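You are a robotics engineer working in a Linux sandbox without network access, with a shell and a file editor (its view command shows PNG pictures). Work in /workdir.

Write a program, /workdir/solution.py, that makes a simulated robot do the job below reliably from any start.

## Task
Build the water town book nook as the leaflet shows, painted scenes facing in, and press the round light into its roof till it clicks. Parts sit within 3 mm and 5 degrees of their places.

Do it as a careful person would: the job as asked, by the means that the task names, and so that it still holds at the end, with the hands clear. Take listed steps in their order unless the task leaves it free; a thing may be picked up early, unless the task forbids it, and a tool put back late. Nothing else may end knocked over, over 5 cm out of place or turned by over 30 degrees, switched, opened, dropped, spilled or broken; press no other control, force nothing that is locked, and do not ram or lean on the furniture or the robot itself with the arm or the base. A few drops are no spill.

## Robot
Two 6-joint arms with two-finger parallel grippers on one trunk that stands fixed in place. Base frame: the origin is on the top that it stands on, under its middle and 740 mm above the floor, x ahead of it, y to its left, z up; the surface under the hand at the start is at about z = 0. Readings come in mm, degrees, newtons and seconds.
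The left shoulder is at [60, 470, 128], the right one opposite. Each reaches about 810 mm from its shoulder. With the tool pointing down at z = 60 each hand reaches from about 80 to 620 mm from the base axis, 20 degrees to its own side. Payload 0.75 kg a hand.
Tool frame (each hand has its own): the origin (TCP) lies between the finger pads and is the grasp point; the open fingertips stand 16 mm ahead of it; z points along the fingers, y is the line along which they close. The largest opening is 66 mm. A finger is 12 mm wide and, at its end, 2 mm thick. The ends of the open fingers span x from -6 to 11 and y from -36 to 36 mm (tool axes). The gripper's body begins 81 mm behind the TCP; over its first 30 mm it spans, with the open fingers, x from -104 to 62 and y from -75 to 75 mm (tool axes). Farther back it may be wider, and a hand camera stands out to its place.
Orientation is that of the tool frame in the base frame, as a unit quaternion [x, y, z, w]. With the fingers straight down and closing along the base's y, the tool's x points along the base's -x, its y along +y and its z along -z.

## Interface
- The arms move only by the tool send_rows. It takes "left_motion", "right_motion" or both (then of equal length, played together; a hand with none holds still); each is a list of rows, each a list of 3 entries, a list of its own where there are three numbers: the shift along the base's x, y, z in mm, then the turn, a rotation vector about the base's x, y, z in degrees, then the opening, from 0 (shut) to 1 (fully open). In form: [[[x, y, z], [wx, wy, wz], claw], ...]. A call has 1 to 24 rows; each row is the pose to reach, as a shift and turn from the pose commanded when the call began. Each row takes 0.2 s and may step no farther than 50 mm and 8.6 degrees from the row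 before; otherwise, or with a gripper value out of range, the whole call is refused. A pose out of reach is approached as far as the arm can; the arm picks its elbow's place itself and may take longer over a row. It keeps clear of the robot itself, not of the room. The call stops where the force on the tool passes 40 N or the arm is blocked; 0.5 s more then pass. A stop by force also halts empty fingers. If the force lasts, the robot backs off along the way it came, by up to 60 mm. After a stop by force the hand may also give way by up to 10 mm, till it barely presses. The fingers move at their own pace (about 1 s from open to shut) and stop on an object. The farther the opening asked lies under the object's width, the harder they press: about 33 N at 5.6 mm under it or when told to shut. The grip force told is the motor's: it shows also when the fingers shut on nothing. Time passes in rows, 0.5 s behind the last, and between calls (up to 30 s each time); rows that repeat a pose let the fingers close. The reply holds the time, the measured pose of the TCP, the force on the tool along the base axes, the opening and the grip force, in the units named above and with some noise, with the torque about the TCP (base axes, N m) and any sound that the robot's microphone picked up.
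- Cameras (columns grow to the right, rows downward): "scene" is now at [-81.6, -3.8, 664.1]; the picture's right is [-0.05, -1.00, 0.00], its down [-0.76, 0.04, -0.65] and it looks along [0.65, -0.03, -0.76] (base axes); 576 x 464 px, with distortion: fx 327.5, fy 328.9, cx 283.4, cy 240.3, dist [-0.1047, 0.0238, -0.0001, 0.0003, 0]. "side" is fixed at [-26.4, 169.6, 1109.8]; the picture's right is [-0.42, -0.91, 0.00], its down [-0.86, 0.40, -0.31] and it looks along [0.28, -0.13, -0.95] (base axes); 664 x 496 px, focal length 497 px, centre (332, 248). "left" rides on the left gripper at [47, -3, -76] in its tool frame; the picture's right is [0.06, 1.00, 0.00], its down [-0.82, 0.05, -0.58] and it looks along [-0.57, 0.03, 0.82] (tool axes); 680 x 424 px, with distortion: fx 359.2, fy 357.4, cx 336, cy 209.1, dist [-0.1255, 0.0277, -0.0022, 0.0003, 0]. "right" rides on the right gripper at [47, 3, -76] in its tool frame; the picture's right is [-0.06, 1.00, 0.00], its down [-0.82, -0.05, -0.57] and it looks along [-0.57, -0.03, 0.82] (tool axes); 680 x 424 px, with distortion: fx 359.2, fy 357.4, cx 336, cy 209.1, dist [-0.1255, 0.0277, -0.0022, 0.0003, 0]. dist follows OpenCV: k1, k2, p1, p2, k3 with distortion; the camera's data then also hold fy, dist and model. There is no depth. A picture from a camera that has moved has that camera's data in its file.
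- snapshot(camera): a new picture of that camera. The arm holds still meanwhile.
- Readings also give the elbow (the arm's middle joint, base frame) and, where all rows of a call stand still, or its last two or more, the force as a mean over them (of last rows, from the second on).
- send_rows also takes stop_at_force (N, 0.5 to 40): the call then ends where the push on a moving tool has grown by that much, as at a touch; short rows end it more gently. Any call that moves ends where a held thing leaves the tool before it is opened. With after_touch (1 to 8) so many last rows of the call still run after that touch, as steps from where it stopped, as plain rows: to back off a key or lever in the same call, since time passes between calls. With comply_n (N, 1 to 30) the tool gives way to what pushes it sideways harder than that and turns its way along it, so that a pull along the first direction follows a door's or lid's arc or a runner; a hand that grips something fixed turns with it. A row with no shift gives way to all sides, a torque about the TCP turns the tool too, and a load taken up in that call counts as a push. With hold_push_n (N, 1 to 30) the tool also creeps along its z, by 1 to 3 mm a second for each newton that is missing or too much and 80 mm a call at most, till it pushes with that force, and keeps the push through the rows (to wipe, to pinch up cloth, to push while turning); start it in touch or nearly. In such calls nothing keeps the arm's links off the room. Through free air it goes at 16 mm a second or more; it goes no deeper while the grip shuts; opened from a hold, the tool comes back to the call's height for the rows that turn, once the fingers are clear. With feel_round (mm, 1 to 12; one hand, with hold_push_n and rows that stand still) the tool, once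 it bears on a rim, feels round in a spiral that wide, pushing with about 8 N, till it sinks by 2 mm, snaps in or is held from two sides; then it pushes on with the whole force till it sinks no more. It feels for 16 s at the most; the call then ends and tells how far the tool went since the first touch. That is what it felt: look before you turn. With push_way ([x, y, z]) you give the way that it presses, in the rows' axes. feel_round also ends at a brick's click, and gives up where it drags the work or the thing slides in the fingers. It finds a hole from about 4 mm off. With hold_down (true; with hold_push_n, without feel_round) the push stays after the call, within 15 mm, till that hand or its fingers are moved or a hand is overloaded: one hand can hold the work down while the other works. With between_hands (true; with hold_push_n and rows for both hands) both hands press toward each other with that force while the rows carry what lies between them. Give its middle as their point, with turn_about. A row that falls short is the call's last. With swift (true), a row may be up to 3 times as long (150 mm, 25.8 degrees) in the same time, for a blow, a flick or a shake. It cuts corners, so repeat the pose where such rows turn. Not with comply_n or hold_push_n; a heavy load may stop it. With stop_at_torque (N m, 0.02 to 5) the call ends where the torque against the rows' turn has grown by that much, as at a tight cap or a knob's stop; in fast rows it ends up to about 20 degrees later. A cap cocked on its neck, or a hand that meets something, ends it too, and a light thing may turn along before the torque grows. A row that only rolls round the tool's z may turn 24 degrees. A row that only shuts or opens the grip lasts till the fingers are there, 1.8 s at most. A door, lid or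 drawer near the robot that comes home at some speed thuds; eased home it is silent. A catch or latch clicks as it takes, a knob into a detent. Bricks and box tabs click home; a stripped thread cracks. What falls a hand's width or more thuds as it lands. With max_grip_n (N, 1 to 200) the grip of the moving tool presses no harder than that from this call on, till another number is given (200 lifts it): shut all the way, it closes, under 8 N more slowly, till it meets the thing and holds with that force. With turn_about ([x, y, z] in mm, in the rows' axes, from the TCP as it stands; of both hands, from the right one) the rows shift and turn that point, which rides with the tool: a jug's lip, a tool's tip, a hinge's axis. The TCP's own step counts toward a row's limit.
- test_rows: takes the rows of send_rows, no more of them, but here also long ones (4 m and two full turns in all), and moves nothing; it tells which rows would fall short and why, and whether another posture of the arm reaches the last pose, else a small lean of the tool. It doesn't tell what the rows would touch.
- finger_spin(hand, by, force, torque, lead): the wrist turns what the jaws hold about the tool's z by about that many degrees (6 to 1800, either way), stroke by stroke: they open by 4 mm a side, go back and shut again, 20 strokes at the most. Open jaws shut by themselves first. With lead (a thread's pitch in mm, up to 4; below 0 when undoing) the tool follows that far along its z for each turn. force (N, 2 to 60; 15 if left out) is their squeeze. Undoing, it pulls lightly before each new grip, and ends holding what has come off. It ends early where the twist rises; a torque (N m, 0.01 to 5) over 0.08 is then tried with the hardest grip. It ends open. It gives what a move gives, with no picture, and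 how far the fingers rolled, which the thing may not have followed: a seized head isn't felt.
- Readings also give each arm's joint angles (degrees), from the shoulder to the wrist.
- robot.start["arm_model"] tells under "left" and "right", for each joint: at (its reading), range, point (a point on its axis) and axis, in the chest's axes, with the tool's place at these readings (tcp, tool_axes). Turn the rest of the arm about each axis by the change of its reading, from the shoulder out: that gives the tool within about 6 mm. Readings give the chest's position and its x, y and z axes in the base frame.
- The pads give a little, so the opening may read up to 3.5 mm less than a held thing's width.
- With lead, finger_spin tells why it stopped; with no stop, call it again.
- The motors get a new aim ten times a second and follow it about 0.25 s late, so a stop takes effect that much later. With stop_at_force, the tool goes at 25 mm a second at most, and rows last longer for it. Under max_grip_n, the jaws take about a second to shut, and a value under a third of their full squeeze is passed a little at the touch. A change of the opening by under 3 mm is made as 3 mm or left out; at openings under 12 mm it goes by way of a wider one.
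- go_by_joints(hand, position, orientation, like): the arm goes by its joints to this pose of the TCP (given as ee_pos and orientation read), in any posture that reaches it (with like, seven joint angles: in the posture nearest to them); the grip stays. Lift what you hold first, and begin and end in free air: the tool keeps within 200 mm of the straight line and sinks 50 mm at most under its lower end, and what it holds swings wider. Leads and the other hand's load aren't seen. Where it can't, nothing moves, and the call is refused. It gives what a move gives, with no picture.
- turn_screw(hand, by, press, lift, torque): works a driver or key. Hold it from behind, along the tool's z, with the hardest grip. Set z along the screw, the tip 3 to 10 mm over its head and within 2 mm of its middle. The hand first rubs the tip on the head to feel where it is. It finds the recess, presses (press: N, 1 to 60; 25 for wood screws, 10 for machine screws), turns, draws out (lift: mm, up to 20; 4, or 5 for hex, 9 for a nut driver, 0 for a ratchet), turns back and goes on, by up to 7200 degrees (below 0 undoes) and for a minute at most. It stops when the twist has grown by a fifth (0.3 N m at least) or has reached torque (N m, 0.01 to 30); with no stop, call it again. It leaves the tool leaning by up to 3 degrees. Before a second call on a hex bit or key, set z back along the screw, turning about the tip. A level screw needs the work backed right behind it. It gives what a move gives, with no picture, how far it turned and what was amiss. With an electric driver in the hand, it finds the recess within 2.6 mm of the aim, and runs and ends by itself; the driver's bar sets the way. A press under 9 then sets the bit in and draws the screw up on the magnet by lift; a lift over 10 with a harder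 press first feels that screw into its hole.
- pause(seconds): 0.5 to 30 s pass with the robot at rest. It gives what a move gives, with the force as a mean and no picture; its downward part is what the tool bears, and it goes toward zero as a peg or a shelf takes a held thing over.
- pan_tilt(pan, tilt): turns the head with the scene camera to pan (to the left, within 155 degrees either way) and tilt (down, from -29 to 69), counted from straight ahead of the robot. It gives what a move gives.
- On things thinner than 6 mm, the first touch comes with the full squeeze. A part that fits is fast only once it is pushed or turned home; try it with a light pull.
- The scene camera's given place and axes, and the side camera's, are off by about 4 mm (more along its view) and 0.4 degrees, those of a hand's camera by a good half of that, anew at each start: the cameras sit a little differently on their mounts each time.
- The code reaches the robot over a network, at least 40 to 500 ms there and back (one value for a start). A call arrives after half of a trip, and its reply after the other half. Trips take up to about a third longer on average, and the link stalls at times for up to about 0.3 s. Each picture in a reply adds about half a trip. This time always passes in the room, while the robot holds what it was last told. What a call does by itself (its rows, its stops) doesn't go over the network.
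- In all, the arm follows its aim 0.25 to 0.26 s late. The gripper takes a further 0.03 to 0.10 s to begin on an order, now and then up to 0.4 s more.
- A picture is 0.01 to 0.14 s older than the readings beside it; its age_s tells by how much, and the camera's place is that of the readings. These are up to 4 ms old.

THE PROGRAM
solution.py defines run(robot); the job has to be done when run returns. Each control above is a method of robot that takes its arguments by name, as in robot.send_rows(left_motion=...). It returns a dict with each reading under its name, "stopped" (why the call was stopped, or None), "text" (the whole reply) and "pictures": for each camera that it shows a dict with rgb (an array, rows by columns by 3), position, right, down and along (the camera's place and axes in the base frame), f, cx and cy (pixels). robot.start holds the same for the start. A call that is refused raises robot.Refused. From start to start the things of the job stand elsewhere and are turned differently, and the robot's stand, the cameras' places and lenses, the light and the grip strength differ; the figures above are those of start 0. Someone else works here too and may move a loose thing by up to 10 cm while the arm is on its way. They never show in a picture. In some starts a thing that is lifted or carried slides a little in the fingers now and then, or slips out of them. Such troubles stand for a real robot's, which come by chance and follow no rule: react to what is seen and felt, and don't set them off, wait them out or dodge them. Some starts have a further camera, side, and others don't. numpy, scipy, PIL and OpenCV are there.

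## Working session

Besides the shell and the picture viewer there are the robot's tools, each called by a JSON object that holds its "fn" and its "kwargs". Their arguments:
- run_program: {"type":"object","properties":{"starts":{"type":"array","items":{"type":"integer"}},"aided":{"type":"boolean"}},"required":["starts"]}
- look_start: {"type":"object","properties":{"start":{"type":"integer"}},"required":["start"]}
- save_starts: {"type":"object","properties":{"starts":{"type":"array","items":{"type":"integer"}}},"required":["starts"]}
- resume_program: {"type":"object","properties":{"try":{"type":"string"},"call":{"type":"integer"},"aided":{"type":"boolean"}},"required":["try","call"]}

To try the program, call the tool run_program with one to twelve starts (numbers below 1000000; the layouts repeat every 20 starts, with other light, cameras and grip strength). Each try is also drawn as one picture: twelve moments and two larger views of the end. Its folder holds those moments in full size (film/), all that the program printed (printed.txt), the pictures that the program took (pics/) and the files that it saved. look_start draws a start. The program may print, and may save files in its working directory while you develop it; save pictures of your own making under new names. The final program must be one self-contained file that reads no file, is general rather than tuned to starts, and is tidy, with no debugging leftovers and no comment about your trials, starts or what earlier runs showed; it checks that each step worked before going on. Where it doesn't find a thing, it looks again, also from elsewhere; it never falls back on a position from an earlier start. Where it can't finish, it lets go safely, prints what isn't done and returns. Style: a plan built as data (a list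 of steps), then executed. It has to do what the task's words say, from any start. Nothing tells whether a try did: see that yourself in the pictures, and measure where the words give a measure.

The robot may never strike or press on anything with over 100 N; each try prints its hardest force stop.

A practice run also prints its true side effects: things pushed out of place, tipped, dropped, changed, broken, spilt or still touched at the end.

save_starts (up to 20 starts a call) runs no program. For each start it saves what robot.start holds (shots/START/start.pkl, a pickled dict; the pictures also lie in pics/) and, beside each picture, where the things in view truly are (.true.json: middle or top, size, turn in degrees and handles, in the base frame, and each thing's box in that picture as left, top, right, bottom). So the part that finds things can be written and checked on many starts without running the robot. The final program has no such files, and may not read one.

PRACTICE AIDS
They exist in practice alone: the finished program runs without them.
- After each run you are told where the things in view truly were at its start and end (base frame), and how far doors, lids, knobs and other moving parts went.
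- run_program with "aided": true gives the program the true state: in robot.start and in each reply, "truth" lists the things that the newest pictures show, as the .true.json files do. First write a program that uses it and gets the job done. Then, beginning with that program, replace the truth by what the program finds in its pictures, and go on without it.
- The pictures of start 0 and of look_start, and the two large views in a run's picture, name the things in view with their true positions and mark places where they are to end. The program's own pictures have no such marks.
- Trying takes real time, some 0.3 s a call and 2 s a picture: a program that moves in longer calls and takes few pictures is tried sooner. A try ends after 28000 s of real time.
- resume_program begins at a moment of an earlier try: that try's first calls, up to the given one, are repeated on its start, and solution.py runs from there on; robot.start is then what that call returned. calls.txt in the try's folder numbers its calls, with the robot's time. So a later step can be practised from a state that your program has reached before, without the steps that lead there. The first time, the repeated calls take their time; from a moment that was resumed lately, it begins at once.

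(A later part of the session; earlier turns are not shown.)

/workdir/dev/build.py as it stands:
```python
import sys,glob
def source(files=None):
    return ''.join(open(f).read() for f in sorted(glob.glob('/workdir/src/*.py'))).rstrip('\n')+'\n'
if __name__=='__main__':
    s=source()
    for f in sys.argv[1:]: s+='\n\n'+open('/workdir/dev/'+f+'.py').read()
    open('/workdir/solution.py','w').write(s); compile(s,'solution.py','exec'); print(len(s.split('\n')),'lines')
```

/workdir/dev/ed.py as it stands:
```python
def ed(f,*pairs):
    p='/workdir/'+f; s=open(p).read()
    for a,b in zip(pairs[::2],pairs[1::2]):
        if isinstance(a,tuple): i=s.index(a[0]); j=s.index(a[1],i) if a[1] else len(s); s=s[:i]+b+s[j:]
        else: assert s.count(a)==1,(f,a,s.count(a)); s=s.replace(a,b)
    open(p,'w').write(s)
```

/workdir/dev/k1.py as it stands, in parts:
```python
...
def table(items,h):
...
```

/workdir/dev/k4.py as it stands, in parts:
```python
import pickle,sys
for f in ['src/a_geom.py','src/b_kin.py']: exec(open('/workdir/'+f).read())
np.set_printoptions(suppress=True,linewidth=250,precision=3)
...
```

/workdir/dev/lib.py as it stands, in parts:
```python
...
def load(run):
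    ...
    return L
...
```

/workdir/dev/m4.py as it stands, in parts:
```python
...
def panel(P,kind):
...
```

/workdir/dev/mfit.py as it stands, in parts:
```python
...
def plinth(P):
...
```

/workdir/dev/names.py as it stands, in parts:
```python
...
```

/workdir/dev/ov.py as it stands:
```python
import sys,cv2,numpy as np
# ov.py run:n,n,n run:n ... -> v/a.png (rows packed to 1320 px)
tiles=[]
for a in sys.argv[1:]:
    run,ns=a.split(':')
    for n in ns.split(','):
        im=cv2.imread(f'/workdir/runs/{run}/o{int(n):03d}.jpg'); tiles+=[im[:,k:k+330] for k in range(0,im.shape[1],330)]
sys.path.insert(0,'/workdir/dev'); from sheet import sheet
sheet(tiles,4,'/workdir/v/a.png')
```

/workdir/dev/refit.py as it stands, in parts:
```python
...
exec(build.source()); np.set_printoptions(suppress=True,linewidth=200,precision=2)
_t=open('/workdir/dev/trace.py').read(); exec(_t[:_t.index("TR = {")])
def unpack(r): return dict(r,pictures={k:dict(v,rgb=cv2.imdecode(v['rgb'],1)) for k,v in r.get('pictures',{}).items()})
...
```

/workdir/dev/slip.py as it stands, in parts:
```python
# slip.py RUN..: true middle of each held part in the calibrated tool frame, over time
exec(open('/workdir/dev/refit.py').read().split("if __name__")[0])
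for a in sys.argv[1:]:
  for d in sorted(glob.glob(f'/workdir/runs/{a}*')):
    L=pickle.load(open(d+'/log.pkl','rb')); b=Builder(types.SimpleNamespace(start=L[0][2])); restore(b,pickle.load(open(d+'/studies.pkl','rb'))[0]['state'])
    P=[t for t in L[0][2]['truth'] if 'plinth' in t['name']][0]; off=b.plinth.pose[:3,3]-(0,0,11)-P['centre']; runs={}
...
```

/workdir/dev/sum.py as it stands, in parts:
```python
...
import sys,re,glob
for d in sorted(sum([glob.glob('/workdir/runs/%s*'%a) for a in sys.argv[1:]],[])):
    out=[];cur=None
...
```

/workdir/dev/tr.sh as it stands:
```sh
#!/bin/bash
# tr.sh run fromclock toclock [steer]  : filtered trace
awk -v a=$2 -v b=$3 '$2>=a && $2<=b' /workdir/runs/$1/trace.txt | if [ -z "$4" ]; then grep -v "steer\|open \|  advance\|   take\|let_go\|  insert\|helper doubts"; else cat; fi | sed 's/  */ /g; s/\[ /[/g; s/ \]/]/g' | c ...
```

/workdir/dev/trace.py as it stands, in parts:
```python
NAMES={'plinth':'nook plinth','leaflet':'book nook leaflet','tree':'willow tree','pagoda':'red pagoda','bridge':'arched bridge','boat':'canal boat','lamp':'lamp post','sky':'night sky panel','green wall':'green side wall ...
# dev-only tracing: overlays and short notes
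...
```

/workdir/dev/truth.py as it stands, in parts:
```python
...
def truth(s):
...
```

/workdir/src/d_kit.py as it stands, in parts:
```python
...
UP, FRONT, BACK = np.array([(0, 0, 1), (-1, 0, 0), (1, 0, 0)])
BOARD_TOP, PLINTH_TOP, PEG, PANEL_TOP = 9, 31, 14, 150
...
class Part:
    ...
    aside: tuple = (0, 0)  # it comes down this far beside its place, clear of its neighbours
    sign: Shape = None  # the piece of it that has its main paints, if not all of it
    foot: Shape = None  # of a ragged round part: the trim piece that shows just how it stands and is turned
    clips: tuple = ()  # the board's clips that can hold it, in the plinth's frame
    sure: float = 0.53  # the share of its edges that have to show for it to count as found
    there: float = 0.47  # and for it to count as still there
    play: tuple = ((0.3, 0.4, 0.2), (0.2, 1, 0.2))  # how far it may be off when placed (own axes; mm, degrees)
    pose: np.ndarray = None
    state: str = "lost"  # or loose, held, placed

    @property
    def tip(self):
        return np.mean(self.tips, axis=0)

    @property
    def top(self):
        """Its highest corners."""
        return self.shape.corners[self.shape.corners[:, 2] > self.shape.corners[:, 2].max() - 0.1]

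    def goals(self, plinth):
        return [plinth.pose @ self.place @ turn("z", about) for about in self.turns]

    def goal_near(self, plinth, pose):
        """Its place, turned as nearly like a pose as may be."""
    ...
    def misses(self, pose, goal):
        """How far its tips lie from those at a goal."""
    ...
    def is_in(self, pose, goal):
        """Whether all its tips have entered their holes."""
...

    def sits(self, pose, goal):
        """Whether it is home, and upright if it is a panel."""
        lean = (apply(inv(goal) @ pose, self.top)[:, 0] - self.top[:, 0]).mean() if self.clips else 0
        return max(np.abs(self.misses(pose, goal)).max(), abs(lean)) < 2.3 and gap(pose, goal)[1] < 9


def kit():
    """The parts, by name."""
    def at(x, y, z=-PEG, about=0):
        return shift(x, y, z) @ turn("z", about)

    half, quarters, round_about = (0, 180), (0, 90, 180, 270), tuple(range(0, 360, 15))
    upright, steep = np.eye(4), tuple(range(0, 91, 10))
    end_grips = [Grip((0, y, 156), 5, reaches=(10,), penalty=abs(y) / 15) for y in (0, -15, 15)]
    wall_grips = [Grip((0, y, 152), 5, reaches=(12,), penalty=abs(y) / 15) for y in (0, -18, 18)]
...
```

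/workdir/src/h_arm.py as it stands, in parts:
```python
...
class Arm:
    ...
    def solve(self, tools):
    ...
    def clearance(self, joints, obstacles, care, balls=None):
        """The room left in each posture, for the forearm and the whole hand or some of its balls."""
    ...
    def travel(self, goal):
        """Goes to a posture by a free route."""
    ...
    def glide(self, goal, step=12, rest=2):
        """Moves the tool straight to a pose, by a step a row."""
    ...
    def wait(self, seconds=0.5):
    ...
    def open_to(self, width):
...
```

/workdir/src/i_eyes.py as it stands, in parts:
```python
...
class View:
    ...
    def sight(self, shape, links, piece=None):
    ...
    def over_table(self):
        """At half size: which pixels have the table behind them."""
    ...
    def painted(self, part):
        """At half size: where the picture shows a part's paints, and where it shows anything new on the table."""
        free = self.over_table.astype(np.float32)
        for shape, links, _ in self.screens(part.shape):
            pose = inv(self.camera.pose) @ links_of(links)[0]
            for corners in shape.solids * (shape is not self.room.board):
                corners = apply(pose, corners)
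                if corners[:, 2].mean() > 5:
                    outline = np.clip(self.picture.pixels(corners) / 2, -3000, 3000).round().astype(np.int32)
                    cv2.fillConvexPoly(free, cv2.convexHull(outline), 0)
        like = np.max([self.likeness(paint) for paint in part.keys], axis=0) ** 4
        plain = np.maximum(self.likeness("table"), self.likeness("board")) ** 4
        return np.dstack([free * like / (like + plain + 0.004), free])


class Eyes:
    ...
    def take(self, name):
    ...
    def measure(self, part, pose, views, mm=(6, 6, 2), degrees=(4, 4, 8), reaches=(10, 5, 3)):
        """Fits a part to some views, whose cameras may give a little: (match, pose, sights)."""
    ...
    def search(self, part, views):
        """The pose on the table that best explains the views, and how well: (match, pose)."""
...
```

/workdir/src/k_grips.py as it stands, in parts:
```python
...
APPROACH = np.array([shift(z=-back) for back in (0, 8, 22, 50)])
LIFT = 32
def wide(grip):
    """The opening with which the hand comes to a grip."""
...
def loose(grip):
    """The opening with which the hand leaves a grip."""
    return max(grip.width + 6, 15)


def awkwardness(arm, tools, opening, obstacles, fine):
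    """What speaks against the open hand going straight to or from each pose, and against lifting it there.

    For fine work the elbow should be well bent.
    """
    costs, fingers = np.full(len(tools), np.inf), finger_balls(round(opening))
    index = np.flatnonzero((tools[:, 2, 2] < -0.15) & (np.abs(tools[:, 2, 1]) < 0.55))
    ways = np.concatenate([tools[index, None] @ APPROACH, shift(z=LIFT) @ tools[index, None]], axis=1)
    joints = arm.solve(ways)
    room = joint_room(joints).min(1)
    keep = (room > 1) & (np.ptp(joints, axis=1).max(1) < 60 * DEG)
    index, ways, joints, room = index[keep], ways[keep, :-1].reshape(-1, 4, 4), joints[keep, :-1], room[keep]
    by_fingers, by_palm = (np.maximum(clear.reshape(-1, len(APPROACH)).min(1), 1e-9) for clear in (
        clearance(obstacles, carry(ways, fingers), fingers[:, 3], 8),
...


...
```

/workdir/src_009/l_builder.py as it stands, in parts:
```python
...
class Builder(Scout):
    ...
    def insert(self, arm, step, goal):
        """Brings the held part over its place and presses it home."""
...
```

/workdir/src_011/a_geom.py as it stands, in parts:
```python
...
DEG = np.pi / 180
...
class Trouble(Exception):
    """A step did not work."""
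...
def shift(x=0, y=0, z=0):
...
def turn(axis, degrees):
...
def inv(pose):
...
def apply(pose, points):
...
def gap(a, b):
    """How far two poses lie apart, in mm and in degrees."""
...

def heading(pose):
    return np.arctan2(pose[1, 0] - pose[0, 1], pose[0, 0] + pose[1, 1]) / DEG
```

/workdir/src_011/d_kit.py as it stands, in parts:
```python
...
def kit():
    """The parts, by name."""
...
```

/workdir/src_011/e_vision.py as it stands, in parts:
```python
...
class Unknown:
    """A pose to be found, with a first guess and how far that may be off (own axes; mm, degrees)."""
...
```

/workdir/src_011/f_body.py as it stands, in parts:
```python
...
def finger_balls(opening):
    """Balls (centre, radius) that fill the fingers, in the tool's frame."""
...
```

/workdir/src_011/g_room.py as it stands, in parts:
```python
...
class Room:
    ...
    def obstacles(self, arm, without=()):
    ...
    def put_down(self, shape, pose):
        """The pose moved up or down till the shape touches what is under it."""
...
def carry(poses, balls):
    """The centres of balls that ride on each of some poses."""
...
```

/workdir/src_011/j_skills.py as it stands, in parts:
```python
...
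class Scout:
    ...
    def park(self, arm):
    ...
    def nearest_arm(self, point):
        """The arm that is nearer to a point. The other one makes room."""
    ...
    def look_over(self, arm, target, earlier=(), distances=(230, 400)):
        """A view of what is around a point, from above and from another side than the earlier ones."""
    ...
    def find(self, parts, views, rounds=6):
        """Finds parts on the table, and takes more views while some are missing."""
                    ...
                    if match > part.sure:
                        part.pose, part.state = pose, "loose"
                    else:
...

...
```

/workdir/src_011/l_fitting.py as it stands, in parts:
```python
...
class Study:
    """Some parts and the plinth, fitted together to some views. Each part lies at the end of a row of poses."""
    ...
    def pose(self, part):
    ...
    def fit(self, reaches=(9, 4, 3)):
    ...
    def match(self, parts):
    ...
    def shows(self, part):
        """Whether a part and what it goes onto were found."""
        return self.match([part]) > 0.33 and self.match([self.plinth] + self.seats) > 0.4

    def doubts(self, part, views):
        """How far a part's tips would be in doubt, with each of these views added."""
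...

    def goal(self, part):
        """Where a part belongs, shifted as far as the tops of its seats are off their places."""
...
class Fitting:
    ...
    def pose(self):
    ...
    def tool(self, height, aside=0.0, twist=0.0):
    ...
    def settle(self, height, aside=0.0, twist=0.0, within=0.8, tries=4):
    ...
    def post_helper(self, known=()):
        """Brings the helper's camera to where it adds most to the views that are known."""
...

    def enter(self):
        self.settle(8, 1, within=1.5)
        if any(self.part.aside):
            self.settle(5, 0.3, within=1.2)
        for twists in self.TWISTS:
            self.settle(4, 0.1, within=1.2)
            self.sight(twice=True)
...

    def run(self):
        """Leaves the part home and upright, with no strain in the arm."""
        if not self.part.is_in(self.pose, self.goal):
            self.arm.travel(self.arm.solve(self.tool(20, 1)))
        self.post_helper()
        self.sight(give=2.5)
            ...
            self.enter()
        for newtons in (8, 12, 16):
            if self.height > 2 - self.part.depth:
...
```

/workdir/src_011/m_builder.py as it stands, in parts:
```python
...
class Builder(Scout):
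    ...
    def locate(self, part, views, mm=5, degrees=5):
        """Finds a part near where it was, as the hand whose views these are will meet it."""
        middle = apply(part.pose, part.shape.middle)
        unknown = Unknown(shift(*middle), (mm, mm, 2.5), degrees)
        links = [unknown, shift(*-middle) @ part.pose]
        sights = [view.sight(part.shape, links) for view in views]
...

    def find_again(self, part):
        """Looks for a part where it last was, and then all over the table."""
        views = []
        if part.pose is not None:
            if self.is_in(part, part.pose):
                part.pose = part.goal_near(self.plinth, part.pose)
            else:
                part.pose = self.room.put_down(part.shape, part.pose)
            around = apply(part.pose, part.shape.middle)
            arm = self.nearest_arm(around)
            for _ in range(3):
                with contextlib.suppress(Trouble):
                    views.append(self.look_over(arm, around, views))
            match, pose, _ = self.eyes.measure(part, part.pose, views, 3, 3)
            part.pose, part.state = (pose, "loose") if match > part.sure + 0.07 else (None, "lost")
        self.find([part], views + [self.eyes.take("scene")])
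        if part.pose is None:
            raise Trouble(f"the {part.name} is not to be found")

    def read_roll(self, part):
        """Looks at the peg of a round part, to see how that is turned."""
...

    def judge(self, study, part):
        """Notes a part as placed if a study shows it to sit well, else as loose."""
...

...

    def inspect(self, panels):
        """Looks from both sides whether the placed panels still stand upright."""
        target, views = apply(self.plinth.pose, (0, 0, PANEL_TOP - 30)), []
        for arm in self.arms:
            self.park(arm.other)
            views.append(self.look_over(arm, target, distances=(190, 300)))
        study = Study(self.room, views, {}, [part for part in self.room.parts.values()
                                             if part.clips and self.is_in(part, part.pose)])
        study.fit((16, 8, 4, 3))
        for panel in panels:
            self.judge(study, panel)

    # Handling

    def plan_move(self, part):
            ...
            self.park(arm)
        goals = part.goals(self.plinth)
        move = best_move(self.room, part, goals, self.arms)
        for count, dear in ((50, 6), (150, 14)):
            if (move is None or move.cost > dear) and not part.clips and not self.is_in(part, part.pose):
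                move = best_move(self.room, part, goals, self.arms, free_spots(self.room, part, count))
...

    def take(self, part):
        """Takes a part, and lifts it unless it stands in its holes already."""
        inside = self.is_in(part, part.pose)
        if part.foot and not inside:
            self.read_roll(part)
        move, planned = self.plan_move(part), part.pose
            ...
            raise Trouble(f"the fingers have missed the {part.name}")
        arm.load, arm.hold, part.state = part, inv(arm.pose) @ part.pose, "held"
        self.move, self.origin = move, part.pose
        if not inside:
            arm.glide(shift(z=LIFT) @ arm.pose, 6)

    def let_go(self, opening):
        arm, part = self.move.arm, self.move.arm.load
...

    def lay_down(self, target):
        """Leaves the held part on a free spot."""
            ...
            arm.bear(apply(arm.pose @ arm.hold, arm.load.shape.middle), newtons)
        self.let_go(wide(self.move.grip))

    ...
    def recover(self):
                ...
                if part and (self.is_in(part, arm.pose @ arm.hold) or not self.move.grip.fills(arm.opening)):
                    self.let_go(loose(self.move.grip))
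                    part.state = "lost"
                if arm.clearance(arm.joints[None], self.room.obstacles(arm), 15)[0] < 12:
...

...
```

```bash
cd /workdir && export OMP_NUM_THREADS=1 OPENBLAS_NUM_THREADS=1 && cat > dev/fin.py <<'E'
# fin.py RUN: last true pose of each part against its place (aided runs)
import sys,glob,pickle
sys.path.insert(0,'/workdir/dev'); import build
exec(build.source()); np.set_printoptions(suppress=True,linewidth=200,precision=1)
_t=open('/workdir/dev/trace.py').read(); exec(_t[:_t.index("\n")])
K=kit()
for d in sorted(sum([glob.glob('/workdir/runs/%s*'%a) for a in sys.argv[1:]],[])):
    L=pickle.load(open(d+'/log.pkl','rb')); T={t['name']:t for e in L for t in e[2].get('truth',[])}; p=T['nook plinth']; out=[]
    for n,part in K.items():
        if n in('plinth','leaflet') or NAMES[n] not in T: continue
        t=T[NAMES[n]]; e=np.array(t['centre'])-p['centre']-(0,0,11)-apply(part.place,part.shape.middle)
        out.append('%s(%.0f %.0f %.0f|%.0f %.0f)'%(n[:3],*(e+.01),(t['yaw']-p['yaw']+45)%90-45,t.get('tilt',0)))
    print(d[14:],*out)
E
python dev/fin.py 011; python - <<'E'
import pickle
L=pickle.load(open('/workdir/runs/011_start2/log.pkl','rb'))
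print(L[-1][2]['truth'][:3])
E
```

```text
011_start1 tre(0 0 0|0 1) pag(0 0 0|-1 0) bri(-1 1 0|0 0) boa(0 0 1|0 0) lam(0 0 0|0 0) sky(-1 1 0|0 0) gre(-1 0 0|0 1) red(-1 0 0|0 0) gat(-1 1 0|0 0) bea(-3 22 -89|4 91) roo(-2 0 0|0 0) lig(-2 0 0|-20 0)
011_start2 tre(-1 0 0|2 0) pag(0 0 0|0 0) bri(0 0 0|0 0) boa(0 0 1|0 0) lam(0 0 0|0 0) sky(-1 1 0|0 0) gre(-1 1 0|0 0) red(-1 0 0|0 0) gat(-1 0 0|0 0) bea(-1 1 0|0 0) roo(-2 1 0|0 0) lig(-2 1 0|-19 0)
011_start5 tre(0 0 0|0 0) pag(0 0 0|0 0) bri(0 0 0|0 0) boa(0 0 1|0 0) lam(0 0 0|0 0) sky(0 0 0|0 0) gre(0 0 0|0 0) red(0 0 0|0 0) gat(0 0 0|0 0) bea(-1 0 0|0 0) roo(-1 0 0|0 0) lig(-1 0 0|-35 0)
011_start6 tre(1 1 0|0 0) pag(0 0 0|0 0) bri(1 1 0|0 0) boa(0 1 1|1 0) lam(0 1 0|0 0) sky(0 1 0|0 0) gre(0 1 0|0 1) red(0 1 0|0 0) gat(0 1 0|0 0) bea(0 1 0|0 0) roo(-1 1 0|0 0) lig(-1 1 0|15 0)
011_start7 tre(0 0 0|0 0) pag(0 0 0|-1 0) bri(0 0 0|0 0) boa(0 0 1|0 0) lam(0 0 0|-1 0) sky(0 0 0|0 0) gre(0 0 0|0 0) red(0 0 0|0 0) gat(0 0 0|0 0) bea(-1 0 0|0 0) roo(-1 1 0|0 0) lig(-1 1 0|19 0)
011_start8 tre(0 0 0|0 0) pag(-39 -57 -43|12 95) bri(0 0 0|0 0) boa(0 0 1|0 0) lam(0 0 0|0 0) sky(-4 1 14|0 1) gre(31 336 -8|0 0) red(41 -334 -8|0 0) gat(234 286 -8|0 0) bea(21 -474 -137|-30 0) roo(11 -289 -162|0 0) lig(2 271 -176|-36 0)
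[{'name': 'red pagoda', 'centre': [372.0, -62.0, 67.0], 'size': [34.0, 34.0, 100.0], 'yaw': 90.0, 'tilt': 0, 'foot_top_z': [17.0, 117.0]}, {'name': 'willow tree', 'centre': [366.0, -9.0, 65.0], 'size': [36.0, 36.0, 96.0], 'yaw': -88.0, 'tilt': 0, 'foot_top_z': [17.0, 113.0]}, {'name': 'lamp post', 'centre': [274.0, -66.0, 56.0], 'size': [15.0, 15.0, 78.0], 'yaw': -180.0, 'tilt': 0, 'foot_top_z': [17.0, 95.0]}]
```

```bash
cd /workdir && export OMP_NUM_THREADS=1 OPENBLAS_NUM_THREADS=1 && cat > /tmp/p1.py <<'E'
import sys; sys.path.insert(0,'/workdir/dev')
from ed import ed
ed('src/k_grips.py',
 ('def awkwardness(','def awkwardness('), '''def roomiest(arm, grip):
    """The opening that leaves most room on both sides of the fingers, when the hand draws back from where it is."""
    def cost(opening):
        fingers = finger_balls(opening)
        outside = clearance(arm.room.obstacles(arm), carry(arm.pose @ APPROACH, fingers), fingers[:, 3], 12).min()
        return 1 / max(outside, 0.1) + 4 / (opening - grip.width)

    return min(range(loose(grip), wide(grip) + 1, 2), key=cost)


''',
 '"""The opening with which the hand leaves a grip."""','"""The least opening with which the hand leaves a grip."""')
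ed('src/d_kit.py',
 ('    def sits(self, pose, goal):','def kit():'), '''    def sits(self, pose, goal):
        """Whether it is home, and upright if it is a panel."""
        lean = (apply(inv(goal) @ pose, self.top)[:, 0] - self.top[:, 0]).mean() if self.clips else 0
        return self.is_in(pose, goal) and max(*self.misses(pose, goal)[:, 2], abs(lean)) < 2.3 and gap(pose, goal)[1] < 9


''',
 '''    state: str = "lost"  # or loose, held, placed
''','''    state: str = "lost"  # or loose, held, placed
    handled: bool = False
''')
ed('src/i_eyes.py',
 '''        free = self.over_table.astype(np.float32)
''','''        free = self.over_table.astype(np.float32)
        grounds = [self.room.board] + [self.room.plinth.shape] * part.handled
''',
 'shape.solids * (shape is not self.room.board)','shape.solids * (shape not in grounds)')
ed('src/l_fitting.py',
 'self.match([self.plinth] + self.seats) > 0.4','self.match([self.plinth] + self.seats) > 0.35',
 ('    def doubts(self','    def doubts(self'),'''    def seated(self, part):
        return self.shows(part) and part.sits(self.pose(part), self.goal(part))

''',
 ('        if not self.part.is_in(self.pose, self.goal):\n            self.arm.travel','        for newtons in (8, 12, 16)'),
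 '''        if not self.part.is_in(self.pose, self.goal):
            self.enter()
''',
 '''    def enter(self):
        self.settle(8, 1, within=1.5)
''','''    def enter(self):
        self.arm.travel(self.arm.solve(self.tool(20, 1)))
        self.post_helper()
        self.sight(give=2.5)
        self.settle(8, 1, within=1.5)
''')
ed('src/m_builder.py',
 ('    def judge(self, study, part):','    # Handling'), '''    def look_round(self, target, distances):
        """A view from each hand."""
        views = []
        for arm in self.arms:
            self.park(arm.other)
            views.append(self.look_over(arm, target, views, distances))
        return views

    def judge(self, study, part):
        """Notes a part as placed, loose or lost, by what a study shows."""
        if not study.shows(part):
            part.state = "lost"
            raise Trouble(f"the {part.name} is not to be seen in its place")
        part.state = "placed" if study.seated(part) else "loose"
        part.pose = study.goal(part) if part.state == "placed" and part.clips else study.pose(part)

    def check(self, part, seats):
        """Looks whether a part sits in its place: from where both hands are and, in doubt, from other sides."""
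        def studied(views):
            study = Study(self.room, views, {part: [part.pose, Unknown(np.eye(4), (1.5, 1.5, 4), 2)]}, seats)
            study.fit((14, 6, 3, 3))
            return study

        self.move.arm.wait()
        study = studied([self.eyes.take(arm.hand) for arm in self.arms])
        if not study.seated(part):
            study = studied(self.look_round(apply(part.pose, part.shape.middle), part.shape.radius + np.array([90, 190])))
        self.judge(study, part)

    def inspect(self, seats):
        """Looks from both sides whether placed parts still stand as they should."""
        standing = [part for part in self.room.parts.values() if part.clips and self.is_in(part, part.pose)]
        study = Study(self.room, self.look_round(apply(self.plinth.pose, (PANEL_TOP - 30) * UP), (190, 300)), {},
                      list(dict.fromkeys(standing + seats)))
        study.fit((16, 8, 4, 3))
        for seat in seats:
            self.judge(study, seat)

''',
 '''        goals = part.goals(self.plinth)
        move =''','''        inside = self.is_in(part, part.pose)
        goals = [part.goal_near(self.plinth, part.pose)] if inside else part.goals(self.plinth)
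        move =''',
 'and not part.clips and not self.is_in(part, part.pose):','and not part.clips and not inside:',
 '''        arm.load, arm.hold, part.state = part, inv(arm.pose) @ part.pose, "held"
        self.move, self.origin = move, part.pose
        if not inside:
            arm.glide(shift(z=LIFT) @ arm.pose, 6)
''','''        arm.load, arm.hold, part.state, part.handled = part, inv(arm.pose) @ part.pose, "held", True
        self.move, self.origin = move, part.pose
        if inside:
            move.target = part.pose @ inv(planned) @ move.target
        else:
            arm.glide(shift(z=LIFT) @ arm.pose, 6)
''',
 ('    def let_go(self, opening):','    def lay_down'), '''    def let_go(self):
        arm, part = self.move.arm, self.move.arm.load
        opening = roomiest(arm, self.move.grip)
        part.pose, part.state, arm.load = arm.pose @ arm.hold, "loose", None
        arm.open_to(opening)
        arm.glide(arm.pose @ APPROACH[-1], 7)

''',
 'self.let_go(wide(self.move.grip))','self.let_go()',
 '''                    self.let_go(loose(self.move.grip))
''','''                    self.let_go()
''',
 '''            self.let_go(loose(self.move.grip))
            self.check''','''            self.let_go()
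            self.check''')
E
python /tmp/p1.py && python dev/build.py && dev/tr.sh 011_start6 150 420 | cut -c1-190 | head -70
```

```text
2218 lines
 75 231.0 found 25 views; missing []
 75 231.0 read_roll
 81 249.2 locate o1 0.68 [-2.6 -2. -0.9] [0.6 1.3 -0.]
 81 249.2 locate o2 0.69 [0.3 -0. 0.1] [-0.5 0. 0.]
 81 249.2 roll o3 -1.2
 83 257.2 move tree left cost 6.2 lean 90 [198. 116. 17.]
 85 265.2 locate o4 0.61 [-2.1 0.5 -0.8] [-0.5 -1.1 -0.]
 88 268.1 locate o5 0.54 [0.3 -0.5 -0.] [-0.3 -0. 0.]
 94 278.1 lay_down
 99 292.4 bear 3 moved [-0.1 -0.1 0.] [0. 0. -0.] F [0.4 -2.2 8.4] w 34.2
 100 294.2 bear 0 moved [0.5 0.1 0.1] [0.1 -0.1 -0.] F [0.4 0.2 0.] w 34.2
 102 298.4 read_roll
 110 328.7 locate o6 0.54 [2.7 -9.2 -0.5] [-1. 0. 0.]
 110 328.7 locate o7 0.61 [1.1 -0.3 1.4] [-0. -0.6 -0.]
 110 328.7 roll o8 24.8
 112 338.1 move tree left cost 3.9 lean 50 final
 115 349.2 locate o9 0.66 [-2.9 1.6 3.4] [1. 1.1 0.]
 118 352.0 locate o10 0.67 [-2.6 0.7 0.] [0.6 2.2 0.]
 128 379.1 helper az -99 el 26 d 243
 131 380.2 study o11 [0.78 0.83] tip [4.4 -0.3 28.2] [0. -1.4 -0.8] ERR [0.2 -0.3 0.2] -4 slip [0.3 -0.2 4.7] [0.1 -1.8 0.3] cam [0.4, 1.1]
 131 380.2 roll o12 1.7
 137 395.8 helper az -77 el 53 d 223
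 139 395.8 study o13 [0.67 0.83] tip [0.3 0. 17.6] [1.1 -0. -0.8] ERR [0.2 0.1 0.6] -3 slip [-1.2 0.1 -0.3] [0.2 0.2 -0.2] cam [0.7, 1.1, 0.3]
 139 395.8 roll o14 -1.9
 145 404.4 bear 6 moved [-0.6 1. -6.8] [0.2 0.2 -0.] F [2.3 -4.3 4.1] w 34.2
 148 408.6 bear 7 moved [0.1 -0. -0.3] [0.1 -0.3 -0.3] F [-1.2 2.1 9.3] w 34.2
 151 409.7 study o15 [0.54 0.81] tip [0.1 0. 0.3] [0.5 -0.2 -2.5] ERR [-1.1 0.6 0.3] -5 slip [0. 0.1 -0.1] [0.1 -0.4 0.] cam [0.8, 0.3]
 151 409.7 roll o16 -0.3
 151 409.7 DIVE tree 0 True q3 87
 152 412.0 bear 0 moved [0.1 0.1 0.1] [-0. 0. 0.1] F [0.2 0.8 -1.9] w 34.2
 154 415.9 check
 157 417.0 study o17 [0.48 0.77] tip [0. 0.3 -0.3] [0.2 -0.4 -0.5] ERR [-0.3 0.1 -0.3] -3 slip [-0.2 0.2 -0.7] [-0.2 -0.2 -0.2] cam [0.8, 0.5]
 157 417.0 CHECK tree placed [0. 0.3 -0.3] [0.2 -0.4 -0.5]
```

```bash
cd /workdir && export OMP_NUM_THREADS=1 OPENBLAS_NUM_THREADS=1 && cat > /tmp/p2.py <<'E'
import sys; sys.path.insert(0,'/workdir/dev')
from ed import ed
ed('src/m_builder.py',
 ('    def judge(self, study, part):','    def check('), '''    def judge(self, study, part):
        """Notes a part as placed, loose or lost, by what a study shows."""
        part.state = "placed" if study.seated(part) else "loose" if study.shows(part) else "lost"
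        if part.state != "lost":
            part.pose = study.goal(part) if part.state == "placed" and part.clips else study.pose(part)

''',
 ('    def inspect(self, seats):','    # Handling'), '''    def inspect(self, panels):
        """Looks from both sides whether the placed panels still stand upright."""
        views = self.look_round(apply(self.plinth.pose, (PANEL_TOP - 30) * UP), (190, 300))
        study = Study(self.room, views, {}, [part for part in self.room.parts.values()
                                             if part.clips and self.is_in(part, part.pose)])
        study.fit((16, 8, 4, 3))
        for panel in panels:
            self.judge(study, panel)

''',
 ('    def find_again(self, part):','    def read_roll'), '''    def find_again(self, part):
        """Looks for a part where it last was, and then all over the table."""
        views, last = [], part.pose
        if last is not None:
            inside = self.is_in(part, last)
            part.pose = part.goal_near(self.plinth, last) if inside else self.room.put_down(part.shape, last)
            around = apply(part.pose, part.shape.middle)
            arm = self.nearest_arm(around)
            for _ in range(3):
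                with contextlib.suppress(Trouble):
                    views.append(self.look_over(arm, around, views))
            match, pose, _ = self.eyes.measure(part, part.pose, views, 3, 3)
            part.pose, part.state = (pose, "loose") if match > part.sure + 0.07 * (not inside) else (None, "lost")
        self.find([part], views + [self.eyes.take("scene")])
        if part.pose is None:
            part.pose = last
            raise Trouble(f"the {part.name} is not to be found")

''')
E
python /tmp/p2.py && python dev/build.py && dev/tr.sh 011_start6 417 640 | cut -c1-200 | head -70
```

```text
2215 lines
 157 417.0 study o17 [0.48 0.77] tip [0. 0.3 -0.3] [0.2 -0.4 -0.5] ERR [-0.3 0.1 -0.3] -3 slip [-0.2 0.2 -0.7] [-0.2 -0.2 -0.2] cam [0.8, 0.5]
 157 417.0 CHECK tree placed [0. 0.3 -0.3] [0.2 -0.4 -0.5]
 161 431.9 move pagoda left cost 3.2 lean 30 final
 164 441.6 locate o18 0.79 [2.9 -0.5 -0.5] [-0. -7.4 -0.7]
 167 444.5 locate o19 0.66 [0.2 0.6 -2.4] [0.6 -0.4 0.1]
 178 478.3 helper az -90 el 51 d 210
 181 479.4 study o20 [0.64 0.86] tip [-1.5 0.6 34.3] [0.8 0. 0.2] ERR [-0.5 2.9 -1.7] 0 slip [1. 0.3 -0.3] [0.4 -0.9 0.1] cam [0.5, 1.3]
 186 487.3 helper az -64 el 63 d 219
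 188 487.3 study o21 [0.51 0.82] tip [-0.6 -0. 15.9] [1.2 -0.3 0.2] ERR [-0.8 3. -2.2] 0 slip [-0.1 -0.1 0.7] [0. -0.3 -0.1] cam [0.8, 1.4, 0.9]
 190 490.7 bear 6 moved [-3.3 4.9 -11.7] [1.3 0.8 -0.1] F [2.5 -3.2 3.5] w 23.8
 193 495.1 bear 7 moved [-0.2 0.9 -0.5] [0.2 0.2 0.] F [4.3 -5. 11.7] w 23.8
 196 496.2 study o22 [0.58 0.8] tip [-0.7 -1.1 -1.8] [0.8 0.1 0.3] ERR [-0.6 1.2 -2.8] 0 slip [0.6 -0.3 2.1] [0.1 1.7 0.1] cam [1.1, 1.9]
 196 496.2 DIVE pagoda 0 True q3 62
 197 498.4 bear 0 moved [0.3 0.8 -0.] [0.2 0.1 0.2] F [-3.1 5. -1.6] w 23.8
 199 502.4 check
 202 503.5 study o23 [0.77 0.81] tip [0.3 -0. -0.] [-0.5 -0.3 0.3] ERR [-0. 0.4 -0.] 0 slip [-0.3 0.7 1.8] [0.5 -1.5 -0.3] cam [2.4, 0.4]
 202 503.5 CHECK pagoda placed [0. 0.3 -0.] [0.3 -0.5 0.3]
 206 517.5 move bridge right cost 2.4 lean 10 final
 208 523.0 locate o24 0.92 [-0.3 0.3 0.5] [-0.3 -0.4 -0.]
 211 525.9 locate o25 0.94 [0.1 -0. -0.1] [-0.2 -0. -0.]
 221 548.4 helper az 107 el 28 d 237
 224 549.5 study o26 [0.81 0.76] tip [0.1 1.1 33.4] [0.1 -0.9 0.] ERR [0.8 -0.9 0.4] 0 slip [-0. 0.7 0.1] [0.8 -0. -0.1] cam [0.4, 0.9]
 231 567.4 helper az 165 el 55 d 213
 233 567.4 study o27 [0.73 0.79] tip [-0.1 -1.5 16.] [-0.8 -0.2 0.1] ERR [0.8 -1.2 0.] 0 slip [1.1 -0.5 -0.3] [0.2 -0.7 -0.] cam [0.2, 1.3, 0.5]
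 238 574.5 bear 6 moved [0. -0.2 -5.] [-0.2 0.2 -0.1] F [-2.1 -2.3 3.2] w 19.4
 241 578.7 bear 7 moved [0.2 -0.9 -1.1] [-0.2 0.2 0.] F [3. 3.5 11.3] w 19.4
 244 579.8 study o28 [0.78 0.78] tip [-0.2 0.3 0.2] [0.1 1.2 0.] ERR [0.3 0.2 0.2] 0 slip [-0.1 -0.4 0.] [-0.7 -1.4 0.1] cam [0.4, 0.3]
 244 579.8 DIVE bridge 0 True q3 75
 245 582.0 bear 0 moved [0.3 -0. 0.1] [0.1 -0.1 -0.1] F [3.1 5.2 0.8] w 19.4
 247 586.4 check
 250 587.5 study o29 [0.86 0.78] tip [0.2 0.4 -0.] [0.3 -0. -0.] ERR [0.2 0.2 -0.] -0 slip [0.2 0.1 -0.3] [0.2 -1.2 0.] cam [0.7, 0.6]
 250 587.5 CHECK bridge placed [0.2 0.4 -0.] [0.3 -0. -0.]
 254 606.2 move boat left cost 2.6 lean 10 final
 256 610.5 locate o30 0.66 [-0. 0. -0.5] [-1.9 0. 0.1]
 259 613.4 locate o31 0.69 [-0. 0.1 -0.4] [0.3 0.2 0.1]
 267 637.3 helper az -105 el 40 d 273
 270 638.4 study o32 [0.56 0.84] tip [0.3 1.4 30.8] [1.3 -0. -0.2] ERR [0.2 -0. -0.7] -0 slip [-0.3 0.6 -0.3] [1.1 0. 0.5] cam [0.6, 0.8]
```

```bash
cd /workdir && export OMP_NUM_THREADS=1 OPENBLAS_NUM_THREADS=1 && python dev/ov.py 011_start6:18,19,20,21 && python - <<'E'
import pickle
L=pickle.load(open('/workdir/runs/011_start6/log.pkl','rb'))
for i in range(158,204):
    for t in L[i][2].get('truth',[]):
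        if t['name']=='red pagoda': print(i,L[i][0],t['centre'],t['yaw'],t['tilt'])
E
```

```text
158 send_rows [408.0, 188.0, 59.0] -96.0 0
159 send_rows [408.0, 188.0, 59.0] -96.0 0
160 send_rows [408.0, 188.0, 59.0] -96.0 0
161 send_rows [408.0, 188.0, 59.0] -96.0 0
162 send_rows [408.0, 188.0, 59.0] -96.0 0
163 snapshot [408.0, 188.0, 59.0] -96.0 0
164 send_rows [408.0, 188.0, 59.0] -96.0 0
165 pause [408.0, 188.0, 59.0] -96.0 0
166 snapshot [408.0, 188.0, 59.0] -96.0 0
167 send_rows [408.0, 188.0, 59.0] -96.0 0
168 send_rows [408.0, 188.0, 59.0] -96.0 0
169 send_rows [408.0, 188.0, 59.0] -96.0 0
170 send_rows [408.0, 188.0, 59.0] -96.0 1
171 send_rows [409.0, 189.0, 91.0] -97.0 1
172 send_rows [412.0, 110.0, 225.0] -26.0 45
173 send_rows [409.0, 3.0, 205.0] 92.0 54
174 send_rows [372.0, -65.0, 101.0] -180.0 7
175 send_rows [372.0, -65.0, 102.0] -180.0 7
176 send_rows [371.0, -65.0, 102.0] -180.0 7
177 send_rows [371.0, -65.0, 103.0] -180.0 7
178 pause [371.0, -65.0, 103.0] -180.0 7
179 snapshot [371.0, -65.0, 103.0] -180.0 7
180 snapshot [371.0, -65.0, 103.0] -180.0 7
181 send_rows [372.0, -65.0, 90.0] 180.0 7
182 send_rows [372.0, -65.0, 84.0] 180.0 7
183 pause [372.0, -65.0, 84.0] 180.0 7
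184 snapshot [372.0, -65.0, 84.0] 180.0 7
185 send_rows [372.0, -66.0, 85.0] 180.0 7
186 snapshot [372.0, -66.0, 85.0] 180.0 7
187 snapshot [372.0, -66.0, 85.0] 180.0 7
188 send_rows [375.0, -66.0, 82.0] -180.0 7
189 send_rows [372.0, -65.0, 70.0] -180.0 4
190 send_rows [372.0, -66.0, 68.0] 180.0 4
191 send_rows [372.0, -66.0, 69.0] 180.0 5
192 send_rows [373.0, -66.0, 68.0] 180.0 4
193 pause [373.0, -66.0, 68.0] 180.0 4
194 snapshot [373.0, -66.0, 68.0] 180.0 4
195 snapshot [373.0, -66.0, 68.0] 180.0 4
196 send_rows [373.0, -65.0, 68.0] -180.0 4
197 send_rows [373.0, -63.0, 67.0] 180.0 0
198 send_rows [373.0, -63.0, 67.0] 180.0 0
199 pause [373.0, -63.0, 67.0] 180.0 0
200 snapshot [373.0, -63.0, 67.0] 180.0 0
201 snapshot [373.0, -63.0, 67.0] 180.0 0
202 send_rows [373.0, -63.0, 67.0] 180.0 0
203 send_rows [373.0, -63.0, 67.0] 180.0 0
```

View /workdir/v/a.png

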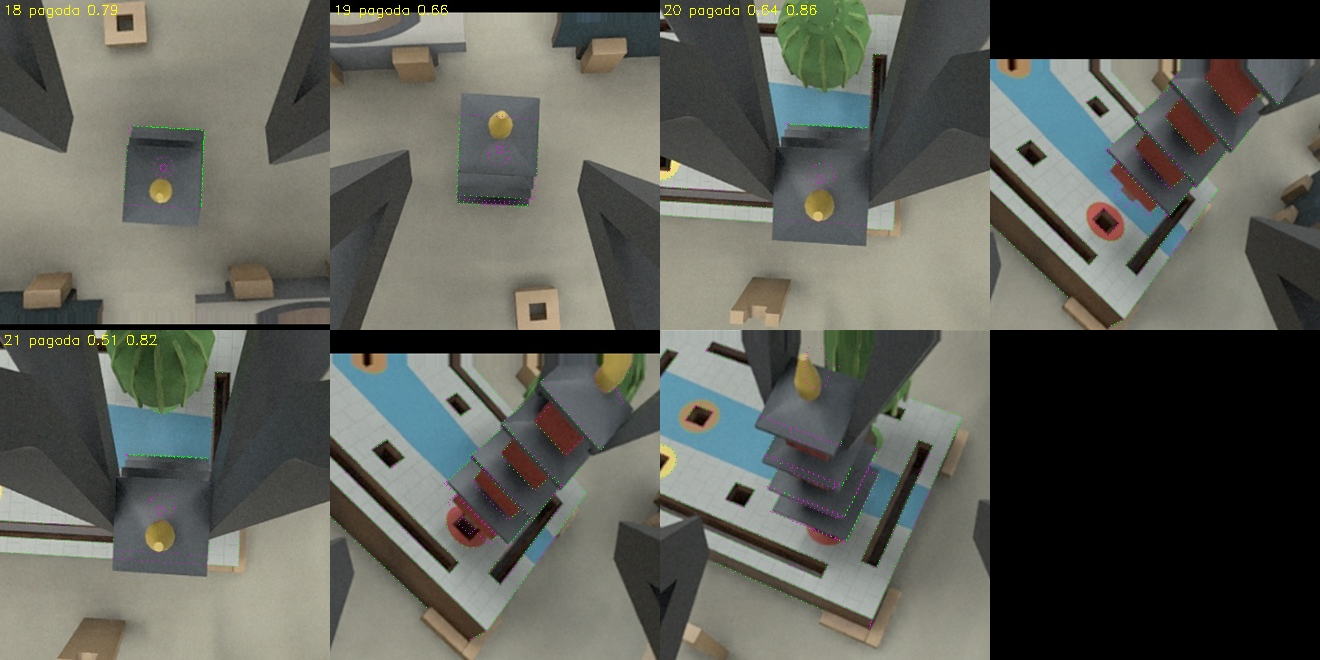

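```bash
cd /workdir && export OMP_NUM_THREADS=1 OPENBLAS_NUM_THREADS=1 && python - <<'E'
exec(open('/workdir/dev/lib.py').read())
import collections
D=collections.defaultdict(list)
for k in range(20):
    for n,t in truth(k).items(): D[n].append(t.get('tilt'))
for n,v in D.items(): print(n,v)
E
grep -h "locate" runs/011_start*/trace.txt | awk '{print $5}' | sort -n | head -8 | tr '\n' ' '; grep -h -B1 "locate" runs/011_start*/trace.txt | grep -E "move|locate" | sed -e 's/  */ /g' | awk '/move/{n=$4} /locate/{s=$0; gsub(/.*\] \[/,"",s); gsub(/\]/,"",s); split(s,a," "); if (a[1]^2+a[2]^2>9) print n,$0}' | head -40
```

```text
red pagoda [0, 0, 0, 0, 0, 0, 0, 0, 0, 0, 0, 0, 0, 0, 0, 0, 0, 0, 0, 0]
willow tree [91, 91, 91, 91, 91, 91, 91, 91, 91, 91, 91, 91, 92, 91, 91, 91, 91, 91, 91, 91]
lamp post [0, 0, 0, 0, 0, 0, 0, 0, 0, 0, 0, 0, 0, 0, 0, 0, 0, 0, 0, 0]
canal boat [0, 0, 0, 0, 0, 0, 0, 0, 0, 0, 0, 0, 0, 0, 0, 0, 90, 0, 101, 0]
arched bridge [9, 9, 9, 0, 9, 9, 0, 9, 9, 0, 0, 0, 0, 0, 9, 9, 0, 0, 0, 0]
night sky panel [0, 0, 0, 0, 0, 0, 0, 0, 0, 0, 0, 0, 0, 0, 0, 0, 0, 0, 0, 0]
moon gate panel [0, 0, 0, 0, 0, 0, 0, 0, 0, 0, 0, 0, 0, 0, 0, 0, 0, 0, 0, 0]
green side wall [0, 0, 0, 0, 0, 0, 0, 0, 0, 0, 0, 0, 0, 0, 0, 0, 0, 0, 0, 0]
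red side wall [0, 0, 0, 0, 0, 0, 0, 0, 0, 0, 0, 0, 0, 0, 0, 0, 0, 0, 0, 0]
lantern beam [0, 0, 0, 0, 0, 0, 0, 0, 0, 0, 0, 0, 0, 0, 0, 0, 0, 0, 0, 0]
nook roof [0, 0, 0, 0, 0, 0, 0, 0, 0, 0, 0, 0, 0, 0, 0, 0, 0, 0, 0, 0]
round light [21, 0, 0, 0, 0, 0, 0, 0, 0, 0, 0, 0, 0, 0, 0, 0, 0, 0, 0, 27]
nook plinth [0, 0, 0, 0, 0, 0, 0, 0, 0, 0, 0, 0, 0, 0, 0, 0, 0, 0, 0, 0]
nook kit board [0, 0, 0, 0, 0, 0, 0, 0, 0, 0, 0, 0, 0, 0, 0, 0, 0, 0, 0, 0]
book nook leaflet [0, 0, 0, 0, 0, 0, 0, 0, 0, 0, 0, 0, 0, 0, 0, 0, 0, 0, 0, 0]
0.0 locate 0.42 0.45 0.47 0.48 0.5 0.51 pagoda  112 273.8 locate o13 0.74 [ 8.9 -3.4 7.8] [-1.8 -8.4 0. ]
tree  68 207.1 TROUBLE in locate the tree is not where it was
tree  86 257.3 locate o8 0.54 [2.2 4.2 0.2] [ 3. -0.9 -0. ]
tree  114 316.8 locate o13 0.48 [-4.5 -2.2 -2.7] [-1.2 3.5 0. ]
tree  117 319.8 locate o14 0.42 [1.3 1. 3.1] [ 1.2 -3.3 0. ]
pagoda  164 441.6 locate o18 0.79 [ 2.9 -0.5 -0.5] [-0. -7.4 -0.7]
```

```bash
cd /workdir && export OMP_NUM_THREADS=1 OPENBLAS_NUM_THREADS=1 && cat > /tmp/p3.py <<'E'
import sys; sys.path.insert(0,'/workdir/dev')
from ed import ed
ed('src/m_builder.py',
 '''        middle = apply(part.pose, part.shape.middle)
        unknown = Unknown(shift(*middle), (mm, mm, 2.5), degrees)
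''','''        middle, tilt = apply(part.pose, part.shape.middle), 1 if is_upright(part.pose) else degrees
        unknown = Unknown(shift(*middle), (mm, mm, 2.5), (tilt, tilt, degrees))
''',
 'part.pose, part.state = (pose, "loose") if match > part.sure + 0.07 * (not inside) else (None, "lost")',
 '''part.pose = None
            if match > part.sure + 0.07 * (not inside):
                part.found_at(pose)''')
ed('src/j_skills.py','part.pose, part.state = pose, "loose"','part.found_at(pose)')
ed('src/d_kit.py',
 ('    def goals(self, plinth):','    def goals(self, plinth):'),'''    def found_at(self, pose):
        """What seems to stand about upright is taken to stand quite so."""
        level = shift(*apply(pose, self.shape.middle)) @ turn("z", heading(pose)) @ shift(*-self.shape.middle)
        self.pose, self.state = level if is_upright(pose) else pose, "loose"

''')
ed('src/a_geom.py',
 ('def heading(','def heading('),'''def is_upright(pose):
    return pose[2, 2] > np.cos(4.5 * DEG)


''')
E
python /tmp/p3.py && python dev/build.py && cat > dev/slipstat.py <<'E'
import sys,re,glob,collections,numpy as np
np.set_printoptions(suppress=True,linewidth=200,precision=1)
D=collections.defaultdict(list)
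for d in sorted(sum([glob.glob('/workdir/runs/%s*'%a) for a in sys.argv[1:]],[])):
    first=False
    for l in open(d+'/trace.txt'):
        s=re.sub(r'\s+',' ',l[12:]).strip().replace('[ ','[').replace(' ]',']')
        if s.startswith('move'): n=re.match(r'move (.*) (left|right)',s)[1]; first=True; chk=False
        if s.startswith(('check','inspect')): chk=True
        if s.startswith('study') and 'slip [' in s and not chk:
            a,b=re.search(r'slip \[(.*?)\] \[(.*?)\]',s).groups(); D[n.split()[-1],'first' if first else 'later'].append([float(x) for x in (a+' '+b).split()]); first=False
for k,v in sorted(D.items()): v=np.array(v); print('%-8s %-6s %2d'%(*k,len(v)),'rms',np.sqrt((v**2).mean(0)),'max',np.abs(v).max(0))
E
python dev/slipstat.py 011
```

```text
2226 lines
beam     first   6 rms [1.2 0.7 2.7 0.4 0.8 0.2] max [2.7 1.3 6.4 0.6 1.1 0.3]
beam     later  10 rms [0.5 0.3 0.5 0.2 0.4 0.1] max [1.3 0.6 1.3 0.5 0.9 0.2]
boat     first   6 rms [0.3 0.6 0.6 1.1 0.4 0.4] max [0.6 1.1 0.8 1.6 0.8 0.8]
boat     later  12 rms [0.8 0.2 0.8 0.6 0.3 0.3] max [1.9 0.5 1.3 1.3 0.5 0.7]
bridge   first   6 rms [0.7 0.7 0.4 0.7 0.5 0.1] max [1.2 0.9 0.6 1.  0.9 0.2]
bridge   later  12 rms [0.9 0.4 0.4 0.4 1.  0.1] max [1.7 0.7 1.  0.7 2.1 0.3]
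gate     first   6 rms [0.8 0.9 1.  1.2 0.7 0.7] max [1.2 2.1 1.6 2.8 1.1 1.6]
gate     later  11 rms [0.7 0.4 0.6 0.2 0.8 0.2] max [1.5 0.8 1.3 0.6 1.6 0.4]
lamp     first   6 rms [0.3 0.6 1.  0.4 0.6 0.4] max [0.4 1.1 1.3 0.7 1.2 0.7]
lamp     later  12 rms [0.8 0.5 0.4 0.3 0.3 0.4] max [1.3 0.7 0.8 0.5 0.4 0.6]
light    first   5 rms [0.9 0.4 0.2 0.9 1.4 2.2] max [1.3 0.8 0.3 1.6 1.9 3.5]
light    later  10 rms [0.8 0.6 0.4 0.2 0.6 0.3] max [1.4 1.2 0.7 0.5 1.5 0.6]
pagoda   first   6 rms [1.5 0.5 3.2 0.5 3.5 0.7] max [3.4 0.8 5.  1.  8.1 1.4]
pagoda   later  12 rms [1.3 0.4 1.1 0.5 1.1 0.5] max [2.8 0.8 2.1 1.  1.9 1.2]
roof     first   6 rms [0.2 0.4 0.2 0.1 0.1 0.1] max [0.3 0.6 0.4 0.1 0.2 0.3]
roof     later  13 rms [1.1 0.8 0.6 0.9 0.5 0.2] max [1.8 1.5 1.1 3.3 1.9 0.6]
sky      first   9 rms [0.9 0.4 0.6 0.7 1.1 0.1] max [2.2 0.8 1.1 1.4 2.  0.2]
sky      later  19 rms [1.2 0.6 0.7 1.1 1.9 0.3] max [2.8 1.2 1.8 3.1 7.  0.7]
tree     first   6 rms [1.3 0.5 3.1 0.5 1.7 0.6] max [2.3 0.9 4.7 0.9 2.1 1.2]
tree     later  12 rms [1.  0.3 0.5 0.2 0.5 0.2] max [2.4 0.6 1.6 0.5 0.9 0.5]
wall     first  13 rms [0.9 0.5 1.9 0.9 1.  0.3] max [2.5 1.  5.5 2.1 2.6 0.8]
wall     later  28 rms [0.5 0.6 0.7 0.9 0.5 0.2] max [1.1 1.5 1.9 2.7 2.  0.6]
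```

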